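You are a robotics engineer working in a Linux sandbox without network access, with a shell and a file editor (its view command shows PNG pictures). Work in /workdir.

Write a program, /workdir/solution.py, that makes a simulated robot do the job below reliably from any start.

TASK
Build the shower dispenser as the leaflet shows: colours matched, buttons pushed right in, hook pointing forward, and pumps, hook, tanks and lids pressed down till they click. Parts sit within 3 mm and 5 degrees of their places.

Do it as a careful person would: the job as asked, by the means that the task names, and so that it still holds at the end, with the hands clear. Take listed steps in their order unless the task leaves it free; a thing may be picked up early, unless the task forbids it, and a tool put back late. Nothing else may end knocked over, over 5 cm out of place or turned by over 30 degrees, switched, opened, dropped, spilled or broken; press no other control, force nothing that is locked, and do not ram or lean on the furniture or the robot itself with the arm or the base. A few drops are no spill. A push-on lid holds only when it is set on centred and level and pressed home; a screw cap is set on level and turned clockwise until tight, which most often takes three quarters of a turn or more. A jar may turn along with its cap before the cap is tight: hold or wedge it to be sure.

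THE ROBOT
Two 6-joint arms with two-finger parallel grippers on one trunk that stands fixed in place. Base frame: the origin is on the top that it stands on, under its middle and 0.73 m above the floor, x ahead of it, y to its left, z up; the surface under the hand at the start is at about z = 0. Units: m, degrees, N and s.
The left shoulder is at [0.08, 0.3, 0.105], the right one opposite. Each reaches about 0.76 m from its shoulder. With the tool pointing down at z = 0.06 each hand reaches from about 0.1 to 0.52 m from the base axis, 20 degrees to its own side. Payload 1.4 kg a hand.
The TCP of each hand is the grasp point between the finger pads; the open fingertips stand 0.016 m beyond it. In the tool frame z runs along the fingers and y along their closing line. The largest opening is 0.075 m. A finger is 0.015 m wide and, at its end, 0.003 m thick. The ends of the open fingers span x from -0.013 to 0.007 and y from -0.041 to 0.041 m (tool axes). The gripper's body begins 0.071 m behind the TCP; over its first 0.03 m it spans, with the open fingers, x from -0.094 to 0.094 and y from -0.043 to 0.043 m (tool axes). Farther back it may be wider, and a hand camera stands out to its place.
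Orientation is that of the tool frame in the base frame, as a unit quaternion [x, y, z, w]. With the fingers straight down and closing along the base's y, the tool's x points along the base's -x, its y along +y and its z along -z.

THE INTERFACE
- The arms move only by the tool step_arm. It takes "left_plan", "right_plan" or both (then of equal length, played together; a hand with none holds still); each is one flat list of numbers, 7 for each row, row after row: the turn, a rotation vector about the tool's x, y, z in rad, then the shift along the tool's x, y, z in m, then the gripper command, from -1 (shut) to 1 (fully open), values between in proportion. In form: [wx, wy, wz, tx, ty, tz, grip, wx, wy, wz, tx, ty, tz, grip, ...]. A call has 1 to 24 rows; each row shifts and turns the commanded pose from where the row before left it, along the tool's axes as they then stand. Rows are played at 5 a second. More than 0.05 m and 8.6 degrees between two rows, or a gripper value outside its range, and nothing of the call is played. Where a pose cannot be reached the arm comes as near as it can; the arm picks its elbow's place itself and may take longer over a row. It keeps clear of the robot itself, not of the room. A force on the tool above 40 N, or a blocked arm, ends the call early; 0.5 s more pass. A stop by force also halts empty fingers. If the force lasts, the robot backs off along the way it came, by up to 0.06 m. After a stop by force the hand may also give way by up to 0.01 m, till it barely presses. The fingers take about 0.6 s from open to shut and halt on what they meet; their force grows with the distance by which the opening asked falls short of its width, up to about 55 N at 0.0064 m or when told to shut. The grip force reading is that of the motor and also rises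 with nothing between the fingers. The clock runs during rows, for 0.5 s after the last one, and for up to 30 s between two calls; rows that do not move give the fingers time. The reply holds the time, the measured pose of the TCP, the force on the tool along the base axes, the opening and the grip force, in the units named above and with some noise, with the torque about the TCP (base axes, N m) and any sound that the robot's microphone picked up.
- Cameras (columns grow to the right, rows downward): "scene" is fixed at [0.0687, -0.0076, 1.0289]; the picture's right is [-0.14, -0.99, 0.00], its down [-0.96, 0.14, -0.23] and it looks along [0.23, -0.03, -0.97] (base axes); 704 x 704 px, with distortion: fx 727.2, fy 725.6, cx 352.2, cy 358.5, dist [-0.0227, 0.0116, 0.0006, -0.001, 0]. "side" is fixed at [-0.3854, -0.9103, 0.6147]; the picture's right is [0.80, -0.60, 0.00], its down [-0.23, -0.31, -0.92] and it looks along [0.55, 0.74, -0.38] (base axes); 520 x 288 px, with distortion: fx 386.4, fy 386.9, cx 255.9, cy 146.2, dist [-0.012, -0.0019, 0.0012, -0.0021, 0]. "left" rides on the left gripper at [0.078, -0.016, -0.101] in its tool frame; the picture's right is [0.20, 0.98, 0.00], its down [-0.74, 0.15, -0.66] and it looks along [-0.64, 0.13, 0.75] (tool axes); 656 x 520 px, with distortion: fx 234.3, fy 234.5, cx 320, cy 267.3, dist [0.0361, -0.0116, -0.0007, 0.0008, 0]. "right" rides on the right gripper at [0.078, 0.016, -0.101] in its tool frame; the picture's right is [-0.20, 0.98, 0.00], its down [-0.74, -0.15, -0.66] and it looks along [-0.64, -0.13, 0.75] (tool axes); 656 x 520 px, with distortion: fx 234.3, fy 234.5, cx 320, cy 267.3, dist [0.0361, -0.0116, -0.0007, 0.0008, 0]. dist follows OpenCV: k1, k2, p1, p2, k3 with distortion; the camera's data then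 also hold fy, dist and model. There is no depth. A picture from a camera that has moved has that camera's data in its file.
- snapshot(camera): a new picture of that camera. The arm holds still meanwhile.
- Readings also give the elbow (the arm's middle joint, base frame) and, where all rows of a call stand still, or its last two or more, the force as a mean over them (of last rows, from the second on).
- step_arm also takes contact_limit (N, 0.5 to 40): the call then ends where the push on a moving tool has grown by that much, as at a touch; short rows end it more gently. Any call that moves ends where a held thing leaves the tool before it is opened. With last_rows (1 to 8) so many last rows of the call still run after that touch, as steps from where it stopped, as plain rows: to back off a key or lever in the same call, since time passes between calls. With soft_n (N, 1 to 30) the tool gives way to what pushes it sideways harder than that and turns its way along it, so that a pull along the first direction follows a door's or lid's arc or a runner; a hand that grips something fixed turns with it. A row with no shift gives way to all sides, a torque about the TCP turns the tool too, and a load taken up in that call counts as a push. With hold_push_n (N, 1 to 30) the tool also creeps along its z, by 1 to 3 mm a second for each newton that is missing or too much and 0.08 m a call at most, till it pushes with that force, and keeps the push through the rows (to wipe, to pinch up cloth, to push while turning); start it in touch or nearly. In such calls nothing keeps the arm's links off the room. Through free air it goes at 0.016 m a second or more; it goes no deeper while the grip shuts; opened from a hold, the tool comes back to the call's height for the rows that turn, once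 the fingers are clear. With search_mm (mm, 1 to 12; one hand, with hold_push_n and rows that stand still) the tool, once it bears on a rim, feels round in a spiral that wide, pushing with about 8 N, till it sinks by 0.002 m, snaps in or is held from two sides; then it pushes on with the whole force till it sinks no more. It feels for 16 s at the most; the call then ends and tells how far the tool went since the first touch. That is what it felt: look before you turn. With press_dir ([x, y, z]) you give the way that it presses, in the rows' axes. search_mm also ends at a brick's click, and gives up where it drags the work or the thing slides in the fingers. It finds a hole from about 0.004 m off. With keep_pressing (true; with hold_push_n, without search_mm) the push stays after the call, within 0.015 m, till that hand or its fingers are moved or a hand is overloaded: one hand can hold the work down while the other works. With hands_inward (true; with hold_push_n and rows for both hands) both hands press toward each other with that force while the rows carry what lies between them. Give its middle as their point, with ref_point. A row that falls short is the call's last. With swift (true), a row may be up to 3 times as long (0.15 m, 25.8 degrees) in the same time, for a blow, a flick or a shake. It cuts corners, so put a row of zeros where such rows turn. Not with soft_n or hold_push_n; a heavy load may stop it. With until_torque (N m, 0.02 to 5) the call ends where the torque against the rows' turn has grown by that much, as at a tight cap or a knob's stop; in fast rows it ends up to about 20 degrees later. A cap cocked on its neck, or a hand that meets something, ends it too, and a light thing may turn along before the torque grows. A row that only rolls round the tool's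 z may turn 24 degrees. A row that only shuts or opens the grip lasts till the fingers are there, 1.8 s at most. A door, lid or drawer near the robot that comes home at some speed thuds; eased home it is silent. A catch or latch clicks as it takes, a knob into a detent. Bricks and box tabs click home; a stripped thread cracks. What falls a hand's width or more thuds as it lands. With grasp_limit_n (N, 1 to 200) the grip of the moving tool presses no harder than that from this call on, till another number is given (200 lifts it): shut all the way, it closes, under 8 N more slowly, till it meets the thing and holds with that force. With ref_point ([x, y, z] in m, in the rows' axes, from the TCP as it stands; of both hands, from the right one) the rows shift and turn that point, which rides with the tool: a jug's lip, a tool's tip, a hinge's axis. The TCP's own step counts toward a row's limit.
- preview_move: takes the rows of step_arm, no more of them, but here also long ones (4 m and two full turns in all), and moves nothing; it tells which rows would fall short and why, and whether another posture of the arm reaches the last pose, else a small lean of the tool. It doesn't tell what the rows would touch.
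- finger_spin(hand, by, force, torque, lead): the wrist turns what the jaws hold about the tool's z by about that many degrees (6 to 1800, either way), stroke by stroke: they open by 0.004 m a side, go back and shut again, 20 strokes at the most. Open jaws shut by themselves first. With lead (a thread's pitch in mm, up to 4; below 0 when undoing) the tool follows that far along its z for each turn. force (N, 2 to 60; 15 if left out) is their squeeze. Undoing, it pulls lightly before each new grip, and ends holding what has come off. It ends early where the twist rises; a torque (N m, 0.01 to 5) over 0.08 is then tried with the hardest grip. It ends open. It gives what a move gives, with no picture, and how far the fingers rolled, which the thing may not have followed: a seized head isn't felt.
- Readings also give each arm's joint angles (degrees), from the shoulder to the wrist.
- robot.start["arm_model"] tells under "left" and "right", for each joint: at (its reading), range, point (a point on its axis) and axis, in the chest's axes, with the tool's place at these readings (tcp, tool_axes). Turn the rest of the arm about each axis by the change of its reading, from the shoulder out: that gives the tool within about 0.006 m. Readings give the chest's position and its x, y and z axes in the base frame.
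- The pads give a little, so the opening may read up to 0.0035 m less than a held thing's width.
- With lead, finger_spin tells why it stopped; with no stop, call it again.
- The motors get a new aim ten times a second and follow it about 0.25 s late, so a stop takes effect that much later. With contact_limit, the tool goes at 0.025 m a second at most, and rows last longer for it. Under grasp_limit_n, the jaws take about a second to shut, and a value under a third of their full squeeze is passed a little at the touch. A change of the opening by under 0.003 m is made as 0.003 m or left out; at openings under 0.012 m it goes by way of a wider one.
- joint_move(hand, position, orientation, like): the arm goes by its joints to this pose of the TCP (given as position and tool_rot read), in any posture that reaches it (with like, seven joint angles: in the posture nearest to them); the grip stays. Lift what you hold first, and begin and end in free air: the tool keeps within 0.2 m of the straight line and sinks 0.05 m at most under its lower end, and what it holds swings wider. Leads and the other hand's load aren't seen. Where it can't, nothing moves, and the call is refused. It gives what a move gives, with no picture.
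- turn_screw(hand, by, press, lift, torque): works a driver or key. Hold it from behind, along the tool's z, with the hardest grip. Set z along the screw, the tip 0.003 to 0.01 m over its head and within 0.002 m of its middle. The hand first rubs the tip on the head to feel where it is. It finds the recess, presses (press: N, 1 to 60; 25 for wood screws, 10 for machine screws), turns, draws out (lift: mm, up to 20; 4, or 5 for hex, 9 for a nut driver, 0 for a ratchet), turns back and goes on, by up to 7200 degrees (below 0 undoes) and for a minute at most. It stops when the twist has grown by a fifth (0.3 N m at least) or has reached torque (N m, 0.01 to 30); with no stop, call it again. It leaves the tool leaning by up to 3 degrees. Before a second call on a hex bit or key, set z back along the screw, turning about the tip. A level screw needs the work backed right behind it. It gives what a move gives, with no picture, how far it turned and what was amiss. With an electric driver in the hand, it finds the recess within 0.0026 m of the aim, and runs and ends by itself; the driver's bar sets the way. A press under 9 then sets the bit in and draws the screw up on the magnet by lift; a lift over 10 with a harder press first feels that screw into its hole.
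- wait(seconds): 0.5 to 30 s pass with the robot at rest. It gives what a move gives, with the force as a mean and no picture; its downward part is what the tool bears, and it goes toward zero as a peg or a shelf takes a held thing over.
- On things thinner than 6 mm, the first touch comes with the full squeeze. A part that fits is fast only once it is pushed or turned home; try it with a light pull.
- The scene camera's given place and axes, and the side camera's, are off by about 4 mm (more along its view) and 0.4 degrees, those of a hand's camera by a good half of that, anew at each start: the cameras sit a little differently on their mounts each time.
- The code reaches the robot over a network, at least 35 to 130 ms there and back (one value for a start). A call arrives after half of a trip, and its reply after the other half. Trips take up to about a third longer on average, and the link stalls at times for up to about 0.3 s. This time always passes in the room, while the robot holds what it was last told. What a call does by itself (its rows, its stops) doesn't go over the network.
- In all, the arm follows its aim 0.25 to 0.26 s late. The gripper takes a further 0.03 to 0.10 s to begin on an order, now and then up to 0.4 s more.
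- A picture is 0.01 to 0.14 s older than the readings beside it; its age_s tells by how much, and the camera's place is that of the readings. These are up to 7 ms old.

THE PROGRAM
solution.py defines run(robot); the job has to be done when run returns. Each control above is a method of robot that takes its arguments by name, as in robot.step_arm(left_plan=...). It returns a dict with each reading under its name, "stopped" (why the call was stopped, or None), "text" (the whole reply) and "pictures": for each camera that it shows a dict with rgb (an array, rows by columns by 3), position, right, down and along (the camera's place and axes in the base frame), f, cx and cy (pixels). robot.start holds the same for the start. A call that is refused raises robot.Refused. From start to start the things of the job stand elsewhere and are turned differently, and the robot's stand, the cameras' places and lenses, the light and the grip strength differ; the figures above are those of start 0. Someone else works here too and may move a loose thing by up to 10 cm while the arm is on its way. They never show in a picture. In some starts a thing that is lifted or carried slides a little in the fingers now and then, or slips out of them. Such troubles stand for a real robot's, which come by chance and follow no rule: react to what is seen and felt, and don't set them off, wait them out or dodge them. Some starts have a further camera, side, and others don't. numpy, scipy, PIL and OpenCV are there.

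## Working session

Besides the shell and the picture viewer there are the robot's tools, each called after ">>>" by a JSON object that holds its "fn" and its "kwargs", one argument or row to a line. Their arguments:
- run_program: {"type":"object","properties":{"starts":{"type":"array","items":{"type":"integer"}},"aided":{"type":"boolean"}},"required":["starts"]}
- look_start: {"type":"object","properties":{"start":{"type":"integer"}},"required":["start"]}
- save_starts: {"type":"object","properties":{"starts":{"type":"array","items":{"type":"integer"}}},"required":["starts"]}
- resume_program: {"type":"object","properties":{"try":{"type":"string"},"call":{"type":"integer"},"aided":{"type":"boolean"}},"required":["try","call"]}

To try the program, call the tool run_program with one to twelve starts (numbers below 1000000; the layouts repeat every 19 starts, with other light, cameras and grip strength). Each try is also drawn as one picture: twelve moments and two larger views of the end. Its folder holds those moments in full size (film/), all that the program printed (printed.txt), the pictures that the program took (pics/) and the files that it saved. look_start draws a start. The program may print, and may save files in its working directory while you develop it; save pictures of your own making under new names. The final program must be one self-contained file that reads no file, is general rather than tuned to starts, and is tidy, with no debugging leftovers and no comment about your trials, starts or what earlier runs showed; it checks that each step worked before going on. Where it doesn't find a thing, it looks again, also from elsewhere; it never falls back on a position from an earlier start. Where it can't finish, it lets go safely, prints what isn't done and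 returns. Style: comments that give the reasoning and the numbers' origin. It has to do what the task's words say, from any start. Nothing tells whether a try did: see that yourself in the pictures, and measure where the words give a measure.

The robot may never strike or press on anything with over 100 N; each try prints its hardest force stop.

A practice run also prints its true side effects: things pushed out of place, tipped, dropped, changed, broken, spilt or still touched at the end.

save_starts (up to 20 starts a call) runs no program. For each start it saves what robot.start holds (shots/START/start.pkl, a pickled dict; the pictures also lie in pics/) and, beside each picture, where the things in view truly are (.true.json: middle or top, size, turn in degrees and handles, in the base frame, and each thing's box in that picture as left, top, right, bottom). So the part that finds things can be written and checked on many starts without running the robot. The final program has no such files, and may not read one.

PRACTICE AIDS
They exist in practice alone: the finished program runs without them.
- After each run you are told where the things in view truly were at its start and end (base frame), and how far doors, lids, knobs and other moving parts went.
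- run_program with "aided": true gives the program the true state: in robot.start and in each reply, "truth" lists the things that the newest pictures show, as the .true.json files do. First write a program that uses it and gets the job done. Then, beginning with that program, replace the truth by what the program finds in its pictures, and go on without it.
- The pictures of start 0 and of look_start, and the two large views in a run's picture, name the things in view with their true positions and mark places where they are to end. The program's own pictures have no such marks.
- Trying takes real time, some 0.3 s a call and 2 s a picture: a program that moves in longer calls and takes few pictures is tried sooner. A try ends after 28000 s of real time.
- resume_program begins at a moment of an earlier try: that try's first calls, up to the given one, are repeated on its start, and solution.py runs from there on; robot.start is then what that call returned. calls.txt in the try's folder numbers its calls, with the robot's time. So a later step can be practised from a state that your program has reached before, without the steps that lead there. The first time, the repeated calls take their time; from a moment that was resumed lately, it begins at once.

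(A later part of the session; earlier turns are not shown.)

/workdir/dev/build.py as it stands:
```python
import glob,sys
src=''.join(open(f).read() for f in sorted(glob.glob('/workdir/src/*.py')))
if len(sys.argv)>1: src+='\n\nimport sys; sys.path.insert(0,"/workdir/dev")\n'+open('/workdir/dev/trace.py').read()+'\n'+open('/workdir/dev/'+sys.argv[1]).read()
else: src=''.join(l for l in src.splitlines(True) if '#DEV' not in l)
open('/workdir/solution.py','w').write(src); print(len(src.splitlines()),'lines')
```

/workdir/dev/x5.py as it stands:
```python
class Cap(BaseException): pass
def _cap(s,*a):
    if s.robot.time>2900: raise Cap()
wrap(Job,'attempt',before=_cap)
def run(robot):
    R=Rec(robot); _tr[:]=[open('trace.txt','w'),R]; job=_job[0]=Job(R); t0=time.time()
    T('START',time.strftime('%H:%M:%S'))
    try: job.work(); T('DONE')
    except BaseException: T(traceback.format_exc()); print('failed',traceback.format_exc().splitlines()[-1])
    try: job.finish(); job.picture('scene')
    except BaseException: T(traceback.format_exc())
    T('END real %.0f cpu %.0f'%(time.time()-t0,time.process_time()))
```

```bash
cd /workdir; cat src/i_job.py
```

```text
# --------------------------------------------------------------------------
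# The job.
# --------------------------------------------------------------------------

SURE = 0.5   # the body scores 0.6 to 0.9 where it is truly found,
HELD = 0.37  # and a part in the fingers 0.4 or more
WORKSPACE = ([-140, -120, 0], [150, 130, 100])  # nothing is laid aside before or behind the body
ALOFT = [box([100, -900, 0], [900, 900, 125])]  # kept clear while tall parts may stand anywhere


class Job:
    def __init__(self, robot):
        self.robot, self.bench, self.rng = robot, Bench(), np.random.default_rng(0)
        self.arms = [Arm(robot, hand) for hand in SIDE]
        for arm, other in zip(self.arms, self.arms[::-1]):
            arm.neighbour = other.outline(other.parked)
        self.scene = given_pose(robot.start["pictures"]["scene"])
        self.searches = self.setbacks = 0

    # ----- Getting about

    def boxes(self, arm):
        """All that an arm keeps clear of on its way."""
        others = [one for other in self.arms if other is not arm for one in other.outline(other.q)]
        return self.bench.obstacles() + self.bench.suspected() + others

    def move(self, arm, goal, extra=()):
        boxes, load = self.boxes(arm) + list(extra), arm.load()
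        for _ in range(3):
            way = route(arm.wanted, goal, lambda q: arm.gaps(q, arm.opening, boxes, load), self.rng)
            if way is not None:
                return arm.travel(way[1:])
        raise Trouble(f"the {arm.hand} arm finds no free way")

    def clear_start(self):
        """The fingers may start round the top of a standing tank: first straight up."""
        for arm in self.arms:
            lifts = arm.solve(shift(np.arange(0, 0.05, 0.005)[:, None] * Z) @ arm.tool())
            arm.follow(lifts[limit_gap(lifts) >= min(limit_gap(arm.q), DEG) - 1e-6])
            arm.travel([READY, arm.parked])

    def viewpoints(self, arm, target, count, extra=()):
        """Postures, unlike each other, that show a point to the hand's camera from 15 to 28 cm."""
        draws = self.rng.normal(size=(8000, 7))
        along = unit(draws[:, :3] * [0.6, 0.6, 0.2] + [0.4, 0, -1])
        right = unit(np.cross(along, draws[:, 3:6]))
        eye = target - along * self.rng.uniform(0.15, 0.28, (len(draws), 1))
        # The fingers fill the picture's lower half, so the point is put above the middle.
        cameras = rigid(np.stack([right, np.cross(along, right), along], -1), eye) @ about(X, -0.3 + 0.08 * draws[:, 6])
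        q = arm.solve(cameras @ inverse(arm.mount))
        in_sight = box_gaps(np.linspace(eye, target, 20, axis=1), 0, self.bench.fixtures()).min(-1) > 0
        q = q[in_sight & (limit_gap(q) > 8 * DEG)]
        q = q[arm.gaps(q, FULL_GAP, self.boxes(arm) + list(extra)).min(-1) > 0.03]
        if not len(q):
            return []
        chosen = [q[length(q - np.median(q, 0)).argmin()]]
        while len(chosen) < count:
            chosen.append(q[length((q[:, None] - chosen) * LEVER).min(1).argmax()])
        return chosen

    # ----- Looking

    def picture(self, camera):
        return self.robot.snapshot(camera=camera)["pictures"][camera]

    @staticmethod
    def hold_view(arm, view, tool):
        """Put a hand's view at a pose of its tool, with the fingers and their load in the way."""
        view.pose, view.solids = tool @ arm.mount, placed(finger_shape(arm.gap), tool)
        if arm.part is not None:
            view.solids += placed(arm.part.shape, tool @ inverse(arm.grasp), 3 * MM)

    def register(self, arm, view):
        """Correct what is known of an arm's errors by the bench in its camera's view."""
        sigma, best = arm.uncertainty(), None
        near = np.clip(1.5 * sigma, spread(0.5, 2), spread(1.5, 6))  # how far one fit reaches
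        lost = (sigma > near).any()
        for attempt in range(40 if lost else 6):
            errors = self.rng.multivariate_normal(np.zeros(15), arm.doubt) * min(attempt / 4, 1)
            tool = arm.tool() @ twist(arm.slopes() @ errors + near * self.rng.normal(size=6) * (attempt > 0))
            self.hold_view(arm, view, tool)
            found = self.bench.locate(view, near, tool)
            if found.count > (40 if lost else 12) and (best is None or found.merit > best[0].merit):
                best = found, self.bench.body @ inverse(found.pose) @ tool
            if best is not None and best[0].score > SURE + 0.15:
                break
        # Seen from low down, the body's shaded front scores 0.4. That will do where little is in doubt.
        good = best is not None and best[0].score > (SURE if lost or best[0].count < 60 else 0.37)
        if good:
            self.hold_view(arm, view, best[1])
            found = self.bench.locate(view, spread(0.5, 2), best[1])
            arm.learn(self.bench.body @ inverse(found.pose) @ best[1], found.weight)
        self.hold_view(arm, view, arm.tool())
        return good

    def look(self, arm, doubtful=False):
        view = View(self.picture(arm.hand), arm.mount)
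        self.register(arm, view)
        if arm.part is not None:
            self.find_in_hand(arm, view, doubtful)
        return view

    def find_in_hand(self, arm, view, doubtful):
        """Between flat pads a part can only slide, and turn about the closing line."""
        tool, solids, chrome = arm.tool(), self.bench.solids(), arm.part.shape.chrome
        view.solids = placed(finger_shape(arm.gap), tool)
        # Glare may wash a face's colour out, and chrome shows only faint steps in brightness.
        view.blind = np.maximum(view.blind, 0.8 if chrome else 0.6)
        guess, pads = tool @ inverse(arm.grasp), tool @ shift(PAD * Z)

        def near(pose, degrees, millimetres):
            sigma = spread([0.6, degrees, 0.6], [millimetres, 0.4, millimetres])
            return fit([view], arm.part.shape, pose, sigma, pads, solids)

        def lead(one):
            """The farther a part would have slipped, the better it must fit there."""
            far, turn = apart(inverse(guess) @ pads, inverse(one.pose) @ pads)
            slip = far / MM + turn / DEG
            need = (0.13 if chrome else 0.04) + 0.001 * slip + 0.004 * min(slip, 30) * (not doubtful)
            return min(one.score - best.score, (one.merit - best.merit) / best.count) - need

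        def slipped(degrees, spots):
            return pads @ about(Y, degrees * DEG) @ shift(-spots * [1, 0, 1]) @ inverse(pads) @ guess

        best = near(guess, 0.15 if chrome else 1.3, 1.2)  # mirror images would turn chrome by 2 degrees a look
        # It may have been taken askew, or have slipped; but the few edges of a hidden part fit anything.
        in_sight = best.count > 0.6 * len(view.edges(arm.part.shape, guess)[0])
        if in_sight:
            angles = np.arange(-45, 46, 5) if doubtful or best.score < SURE + 0.05 else np.arange(-12, 13, 3)
            starts = list(slipped(angles, self.rng.normal(size=(len(angles), 3)) * 4 * MM))
            # It may even have swung right down, with the pads on any spot of it. Chrome fits too readily for that.
            if best.score < SURE + 0.05 and not chrome:
                spots = carry(inverse(pads) @ guess, self.rng.uniform(-1, 1, (400, 3)) * arm.part.kind.half)
                starts += sweep(view, arm.part.shape, slipped(np.linspace(-120, 120, 400), spots),
                                (15 * MM, 15 * MM), solids, pads[:3, [0, 2]].T)[:25]
            rough = sorted((near(one, 4, 5) for one in starts), key=lead)
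            found = max((near(one.pose, 3, 2.5) for one in rough[-4:]), key=lead)
            if found.score > SURE and lead(found) > 0:
                best = found
        self.debug = best  #DEV
        if best.score > HELD:
            arm.grasp, arm.unseen = inverse(best.pose) @ tool, 0
        else:
            arm.unseen += in_sight
        self.hold_view(arm, view, tool)

    def calibrate(self, arm):
        """Find the camera's place by the fingers, then the arm's errors by the body."""
        # Until then the hand may be 3 cm off, so it stays above the tallest part.
        mount, fingers, good = arm.mount, [], 0
        for q in self.viewpoints(arm, self.bench.body[:3, 3] + (DECK + 1) * MM * Z, 8, ALOFT):
            self.move(arm, q, ALOFT)
            picture = self.picture(arm.hand)
            fingers.append(View(picture, mount))
            found = fit(fingers, finger_shape(arm.gap), np.eye(4), spread(0.25, [1.7, 1.7, 3]), mount)
            arm.mount = inverse(found.pose) @ mount
            good += self.register(arm, View(picture, mount))
            if good == 4:
                return self.move(arm, arm.parked, ALOFT)
        raise Trouble(f"the {arm.hand} camera does not find the dispenser body")

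    def scene_view(self):
        view = View(self.picture("scene"), self.scene)
        for arm in self.arms:
            for pose, half in arm.outline(arm.q):  # an elbow may be 2 cm from where it is read
                view.foreign |= view.outline(box_corners(pose, half + 20 * MM))
        return view

    def find_bench(self):
        view = self.scene_view()
        if not self.bench.find_body(view):
            raise Trouble("the dispenser body is not to be seen")
        # The body, standing level on the table, fixes the frame that all else is measured in.
        found = self.bench.locate(view, spread(0.5, [5, 5, 8]), view.pose)
        self.scene = view.pose = self.bench.body @ inverse(found.pose) @ view.pose
        self.bench.find_surroundings(view)

    def park(self, but=None):
        for arm in self.arms:
            if arm is not but and not arm.is_parked():
                self.move(arm, arm.parked)

    def survey(self):
        self.park()
        view = self.scene_view()
        self.bench.follow_body(view)
        self.bench.review(view, False)
        return view

    def look_at(self, spot, number=1, extra=()):
        """The view from one of a spot's viewpoints, with the nearer hand that has any."""
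        for arm in sorted(self.arms, key=lambda arm: length(arm.stand - spot)):
            self.park(but=arm)
            for q in self.viewpoints(arm, spot, number, extra)[-1:]:
                self.move(arm, q, extra)
                if arm.opening < FULL_GAP:
                    arm.set_fingers(FULL_GAP)
                yield self.look(arm)
                return

    def search(self, wanted):
        """Seek parts with the hands' cameras, each time from other sides."""
        bench, scene = self.bench, self.survey()
        self.searches += 1
        # One that has been handled may have dropped into its seat, or beside it.
        for part in (part for part in wanted if part.handled and part.pose is None):
            for seat in bench.seats(part):
                face = seat[:3, 3] - 1.1 * seat[:3, :3] @ part.kind.nose
                for view in self.look_at(face, self.searches, ALOFT):
                    found = bench.in_seat(view, part, seat)
                    if found.score - bench.mistrust(part, seat) > 0.35 and found.count > 12:
                        part.seen_in(seat, found.pose)
            if part.pose is None:
                bench.on_top(scene, part)
        # The board is gone over in ten fields, first those that the scene camera sees least of.
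        fields = carry(bench.board, np.mgrid[-80:66:145, -300:301:150, 25:26].reshape(3, -1).T * MM)
        around = np.mgrid[-70:71:14, -70:71:14, 0:1].reshape(3, -1).T * MM
        for field in sorted(fields, key=lambda field: scene.sees(field + around, bench.solids()).mean()):
            if any(part.pose is None for part in wanted):
                for view in self.look_at(field, self.searches, ALOFT):
                    bench.review(view, True)

    def lose(self, part, why):
        if part.pose is not None:
            self.bench.ghosts.append((part.kind.name, part.pose[:3, 3]))
        part.pose = part.seat = None
        raise Trouble(f"the {part.name} {why}")

    # ----- Taking and putting

    def hover(self, arm, station, tool, load=NO_LOAD):
        """A pose over another in which the arm has room to come and go."""
        poses = shift((station.clear(tool) + np.arange(0, 0.1, 0.01)[:, None]) * station.out) @ tool
        q = arm.solve(poses)
        within = np.minimum.accumulate(limit_gap(q)) > 2 * DEG
        within[0] = True
        room = arm.gaps(q[within], arm.opening, station.boxes, load).min(-1)
        return poses[np.minimum(room, 20 * MM).argmax()]

    @staticmethod
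    @contextlib.contextmanager
    def way_out(arm, *poses):
        """At close quarters, trouble first takes the hand back by these poses."""
        try:
            yield
        except Trouble:
            with contextlib.suppress(Trouble):
                arm.ease()
                if arm.part is None and arm.opening == 0 and arm.gap > 3 * MM:
                    arm.set_fingers(arm.gap + OPENING)
            for pose in poses:
                with contextlib.suppress(Trouble):
                    arm.glide(pose, 5 * MM)
            raise

    def fetch(self, plan):
        """Bring a hand over the part, look again, and plan again until the hand is in place."""
        part, arm = plan.part, None
        for _ in range(5):
            cost, chosen, tool, number, here = plan.pick(near=arm)
            if not np.isfinite(cost):
                raise Trouble(f"there is no way to take the {part.name}")
            width, off = part.kind.widths[number], inverse(chosen.tool()) @ tool
            if chosen is arm and across(off[:3, 3], arm.tool()[2, :3]) < 15 * MM \
                    and length(untwist(off)[:3]) < 15 * DEG:
                break
            arm = chosen
            self.park(but=arm)
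            arm.opening = here.opening(arm, tool, width)
            self.move(arm, arm.solve(self.hover(arm, here, tool)))
            if part in self.bench.review(self.look(arm), True):
                self.lose(part, "is not where it was")
        else:
            raise Trouble(f"the {part.name} looks different each time")

        arm.opening = here.opening(arm, tool, width)
        with self.way_out(arm, shift(here.clear(tool) * Z) @ tool):
            arm.settle(shift((here.clear(tool) - 15 * MM) * Z) @ tool, 15 * MM * Z, Z, PAD * Z, 1.3 * MM)
            arm.glide(tool, 6 * MM)
            miss = untwist(inverse(tool) @ arm.tool())
            arm.set_fingers(0)
            if not -5 * MM < arm.gap - width < 3 * MM:
                raise Trouble(f"the fingers did not close on the {part.name}")
            if part.kind is BUTTON and width > 30 * MM:  # the pads give by 0.7 mm
                felt = (36 if arm.gap < 36.3 * MM else 38) * MM
                part.pose = part.pose @ turns(4)[int(abs(felt - width) > MM)]
                part.bias, width = 1, felt
            # The pads centre and square the part, so only the rest of the miss stays.
            arm.grasp = inverse(part.pose) @ tool @ twist(miss * [0, 1, 0, 1, 0, 1])
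            arm.part, arm.width, arm.taken_at, arm.unseen, arm.landings = part, width, tool, 0, 0
< truncated lines 293-363 >
...                self.check_hold(arm, grasp)
                    aside = arm.aside(shift(out * clearance) @ goal @ arm.grasp, out, nose)
                    if aside < 0.6 * kind.slack:
                        break
                if aside > 2 * kind.slack:
                    raise Trouble(f"the {part.name} cannot be lined up")
                if self.sink(arm, station, goal @ arm.grasp, nose):
                    part.seat, part.presses, part.felt = station.seat, 0, 0
                    self.let_go(arm, station)
                    if arm.clicks > clicks and kind is not BUTTON:
                        part.arrive()
                    return
                arm.glide(shift(out * clearance) @ goal @ arm.grasp, 4 * MM)
            raise Trouble(f"the {part.name} does not go into its seat")

    def sink(self, arm, station, goal, nose):
        """Go in with a few newtons. Tells whether the part is deep enough to stay."""
        def short():
            end = carry(arm.tool() @ inverse(arm.grasp), kind.nose[None]) - carry(station.pose, kind.nose[None])
            return end[0] @ station.out

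        kind = arm.part.kind
        arm.nose_in(goal, 2.5 * MM)
        for force in (4, 7, 10) if kind is LID else (4, 7):  # a lid is a tight fit from the start
            # A button that has caught at the mouth would wedge there and lift the light body.
            if short() > 2 * MM and (kind is not BUTTON or short() < station.depth - 6 * MM):
                arm.bear(goal, -station.out, nose, force * slanted(-station.out))
        arm.ease()
        self.check_hold(arm, arm.grasp)
        beside = arm.aside(station.pose @ arm.grasp, station.out, carry(inverse(arm.grasp), kind.nose[None])[0])
        return station.depth - short() > kind.stays and beside < kind.slack + 2.5 * MM

    def check_hold(self, arm, grasp):
        """Look. The room at a seat was reckoned for a grasp, and does not allow for another."""
        self.look(arm)
        far, turn = apart(grasp, arm.grasp)
        if far > 6 * MM or turn > 9 * DEG or arm.unseen > 1:
            raise Trouble(f"the {arm.part.name} has shifted in the fingers")

    # ----- Pressing home

    def measure(self, part, view):
        """By how much a part stands proud of its seat."""
        found = self.bench.in_seat(view, part, part.seat)
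        self.debug = found  #DEV
        if found.score > 0.3:
            part.seen_in(part.seat, found.pose)
        elif found.count > 12 and part.kind is not HOOK:  # that one is too faint to be sure of
            self.lose(part, "is not in its seat")
        if part.seat is None:
            raise Trouble(f"the {part.name} has toppled in its seat")
        return (part.seat[:3, 3] - part.pose[:3, 3]) @ part.seat[:3, :3] @ part.kind.way

    def best_push(self, part):
        """An arm that is out already is worth something."""
        return min((Push(arm, part.kind, part.seat, self.bench.obstacles(part)) for arm in self.arms),
                   key=lambda push: push.cost + 0.5 * push.arm.is_parked())

    def come_to_push(self, part):
        """Bring a hand before a part in its seat. Returns the push, and how proud the part stands."""
        push = self.best_push(part)
        if not np.isfinite(push.cost):
            raise Trouble(f"there is no room to press the {part.name}")
        arm = push.arm
        self.park(but=arm)
        arm.opening = push.gap + 5 * MM * (push.gap > 0)
        self.move(arm, arm.solve(push.before(push.rise)))
        return push, max(self.measure(part, self.look(arm)), 0)

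    def press(self, part):
        """Look how a part sits, and push it in harder step by step until it clicks."""
        push, proud = self.come_to_push(part)
        arm, slides = push.arm, part.kind is BUTTON
        # A button has no catch: it is home if it is seen there after a push. The camera
        # errs by about 1 mm, so the more pushes there were, the more is put down to that.
        if slides and part.presses and proud < min(1 + part.presses / 2, 2.8) * MM:
            return part.arrive()
        if not slides and part.presses > 2 and max(proud, part.felt) < 2.8 * MM:
            print(f"The {part.name} is down, but no click was heard.")
            return part.arrive()
        # The task allows 5 degrees, and the push may turn a tank by 2 more.
        caught = part.kind in (TANK, LID) and part.presses > 1 and part.felt > 3.5 * MM
        if caught or abs(part.askew()) > 3.2 * DEG and not part.presses and part.attempts < 8:
            part.seat = None
            return self.convey(Plan(self.bench, self.arms, part, keep_free=[]))
        part.presses += 1
        # The robot stops at a reading of 40 N, to which some 46 N are commanded.
        forces = LIGHT * np.linspace(0.6, min(part.presses, 3), 2) if slides else (10, 18, 25, 31, 37, 43, 49)
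        clicks = arm.clicks
        try:
            with self.way_out(arm, push.before(push.rise)):
                arm.settle(push.before(push.rise - 18 * MM if push.width else proud + 5 * MM),
                           -15 * MM * push.way, push.way, push.point, 1.2 * MM)
                if push.width:
                    arm.glide(push.before(proud), 5 * MM)
                    arm.set_fingers(0)
                    if arm.gap < push.width - 6 * MM:
                        self.lose(part, "is not felt in its seat")
                arm.nose_in(push.tool, 3 * MM)
                for force in forces:
                    if arm.clicks == clicks or part.jolted:  # then the click may be of the part beneath
                        beyond = arm.bear(push.tool, push.way, push.point, force * slanted(push.way))
                        part.felt = -beyond if force == forces[0] else part.felt
                        if beyond > (6 + force / 4) * MM:  # the arm flexes by 0.12 mm for each newton
                            self.lose(part, "is not felt in its seat")
                arm.ease()
                if push.width:
                    arm.set_fingers(push.gap)
                arm.glide(push.before(push.rise), 6 * MM)
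            if part.kind is TANK:
                self.measure(part, self.look(arm))
        finally:
            if arm.clicks > clicks and part.seat is not None and not slides:
                part.arrive()

    def right_body(self, force):
        """Slide the body's front off its jig's lip, by pushes on the middle button."""
        push, proud = self.come_to_push(self.bench.of(BUTTON)[COLOURS.index("pink")])
        arm = push.arm
        with self.way_out(arm, push.before(push.rise)):
            arm.settle(push.before(proud + 5 * MM), -15 * MM * push.way, push.way, push.point, 1.2 * MM)
            arm.nose_in(push.tool, 3 * MM)
            for _ in range(4):  # each takes it 2 to 4 mm on, and the lip is 10 mm wide
                arm.bear(push.tool, push.way, push.point, force * slanted(push.way))
            arm.ease()
            arm.glide(push.before(push.rise), 6 * MM)

    def inspect(self):
        """The work may have jolted the body or a button, as nothing holds them in."""
        self.survey()
        for force in LIGHT * np.array([1, 1.5, 2]):
            if self.bench.body[2, 0] < -2 * DEG:  # with its front up on the lip it leans back by 6 degrees
                self.attempt(self.right_body, force)
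                self.survey()
        for view in self.look_at(carry(self.bench.body, np.array([[-60, BAY["pink"], 50]]) * MM)[0]):
            for part in self.bench.of(BUTTON):
                part.home, part.presses = False, 0
                if self.measure(part, view) < 1.8 * MM:
                    part.arrive()

    # ----- The order of work

    def pursue(self, plan, cost):
        """Follow a plan; or first lay a neighbour aside or shove the part clear, if that comes cheaper."""
        part, choices = plan.part, [(min(cost, 99) + plan.part.attempts, self.convey, plan)]
        if choices[0][0] < 4 * REGRASP + 1:
            return self.convey(plan)
        places = np.array([part.pose] + self.bench.seats(part))[:, :3, 3] * [1, 1, 0]
        keep_free = [box([-100, -100, 0], [100, 100, 100], shift(place)) for place in places]
        keep_free.append(box(*WORKSPACE, self.bench.board))
        barred = slice(1) if np.isfinite(plan.held).any() else slice(1, None)  # its own place, or its seats
        for other in self.bench.others(part):
            distances = length(places - other.pose[:3, 3] * [1, 1, 0])
            if other.seat is None and distances.min() < 0.22:
                eased = Plan(self.bench, self.arms, part, plan.keep_free, other).pick()[0]
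                if (distances[barred] < 0.12).any():  # it may be one of two that are in the way
                    eased = min(eased, 50 + 100 * distances[barred].min())
                if eased + REGRASP < cost:
                    aside = Plan(self.bench, self.arms, other, keep_free)
                    choices.append((eased + REGRASP + aside.pick()[0], self.convey, aside))
        if min(choice[0] for choice in choices) > SHOVE + REGRASP:
            cost, *stroke = plan.shove()
            choices.append((cost + SHOVE, self.shove, part, *stroke))
        _, action, *arguments = min(choices, key=lambda choice: choice[0])
        action(*arguments)

    def advance(self, waiting):
        """Bring one of the parts of the present step nearer to being home."""
        for part in waiting:
            if part.seat is not None:
                part.attempts += 1
                return self.press(part)
        self.survey()
        if any(part.pose is None for part in waiting):
            self.search(waiting)
            if any(part.seat is not None for part in waiting):
                return
        plans = [Plan(self.bench, self.arms, part) for part in waiting if part.pose is not None]
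        if not plans:
            raise Trouble(f"the {waiting[0].name} is not to be found")
        # Between two others, the middle tank would have little room and be hard to see: it goes first.
        cost, plan = min(((plan.pick()[0], plan) for plan in plans),
                         key=lambda one: one[0] + one[1].part.attempts - 4 * (one[1].part.name == "pink tank"))
        plan.part.attempts += 1
        if not np.isfinite(cost) and plan.part.attempts % 2:  # it may lie otherwise than it seems from afar
            for view in self.look_at(plan.part.pose[:3, 3], plan.part.attempts // 2 + 1, ALOFT):
                if plan.part in self.bench.review(view, True):
                    self.lose(plan.part, "is not where it seemed to be")
            return
        self.pursue(plan, cost)

    def convey(self, plan):
        for _ in range(4):
            if self.deliver(plan, self.fetch(plan)) in plan.goals:
                break
            plan = Plan(self.bench, self.arms, plan.part, plan.keep_free)

    def make_way(self, part):
        """Lay a part aside if the tanks, once they stand, would bar the hands from it."""
        if part.pose is not None and part.seat is None:
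            tanks = box([-20, -78, DECK], [35, 104, 170], self.bench.body)
            fixed = self.bench.obstacles(*(other for other in self.bench.parts if other.seat is None))
            now, later = (Station(part.kind, part.pose, fixed + more).costs(self.arms).min() for more in ([], [tanks]))
            if later > min(now, SHOVE) + 2 * REGRASP:
                plan = Plan(self.bench, self.arms, part, [box(*WORKSPACE, self.bench.board)])
                self.pursue(plan, plan.pick()[0])

    def recover(self):
        """Empty the hands: what has slipped out is looked for anew, what is held is laid down."""
        for arm in self.arms:
            part = arm.part
            if part is not None and arm.gap < arm.width - 6 * MM:
                arm.part, part.held = None, False
            elif part is not None:
                self.bench.review(self.look(arm), True)
                self.deliver(Plan(self.bench, self.arms, part, keep_free=[]), arm)

    def heed_pops(self):
        """A pop does not tell which catch has let go, so all that can be got at are pressed again."""
        for arm in self.arms:
            for part in self.bench.uppermost() if arm.pops else ():
                part.home, part.jolted, part.presses = False, True, 0 if part.kind is BUTTON else 2
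            arm.pops = 0

    def attempt(self, step, *arguments):
        """Tells whether a step went well. After many setbacks the job is given up."""
        try:
            self.recover()
            step(*arguments)
            return True
        except Exception as trouble:  # also a refused call, or sums that fail on an odd picture
            self.report(trouble)
            self.setbacks += 1
            if self.setbacks > 30:
                raise Trouble("there were too many setbacks") from trouble
            return False

    def persist(self, step, *arguments):
        while not self.attempt(step, *arguments):
            pass

    def undone(self, steps=STEPS):
        self.heed_pops()
        return [part for kind in steps for part in self.bench.of(kind) if not part.home]

    def build(self, steps):
        """Work on the earliest of these steps that is not done."""
        while undone := self.undone(steps):
            waiting = [part for part in undone if part.kind is undone[0].kind]
            if min(part.attempts for part in waiting) > 15:
                raise Trouble(f"the {waiting[0].name} does not go home")
            self.attempt(self.advance, waiting)

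    def begin(self):
        self.clear_start()
        self.persist(self.find_bench)
        for arm in self.arms:
            self.persist(self.calibrate, arm)
        self.attempt(self.search, self.bench.parts)  # what is not known cannot be steered clear of

    def work(self):
        self.begin()
        self.build(STEPS[:STEPS.index(TANK)])
        for part in 3 * self.bench.parts:  # again, in case of a setback or a neighbour in the way
            self.attempt(self.make_way, part)
        self.build(STEPS)
        self.attempt(self.inspect)
        self.build(STEPS)

    def finish(self):
        """Lay down what is still held, take the hands clear, and tell how the work stands."""
        for step in (self.recover, self.recover, self.park, self.park) if self.bench.body is not None else ():
            with contextlib.suppress(Trouble, self.robot.Refused):
                step()
        undone = ", ".join(part.name for part in self.undone())
        print(f"Not done: {undone}." if undone else "All parts are in their places.")
        if self.bench.body is not self.bench.board:
            print("The body is not down in its jig.")

    def report(self, trouble):
        print(f"Setback: {trouble}.")


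def run(robot):
    job = Job(robot)
    try:
        job.work()
    except Trouble as trouble:
        print(f"Stopped, as {trouble}.")
    finally:
        job.finish()
```

```bash
cd /workdir/dev && python3 build.py x5.py && rm -rf ../v/src_030 && cp -r ../src ../v/src_030 && df -h /workdir | tail -1
```

```text
2490 lines
/dev/vda        252G   20G   62G  24% /
```

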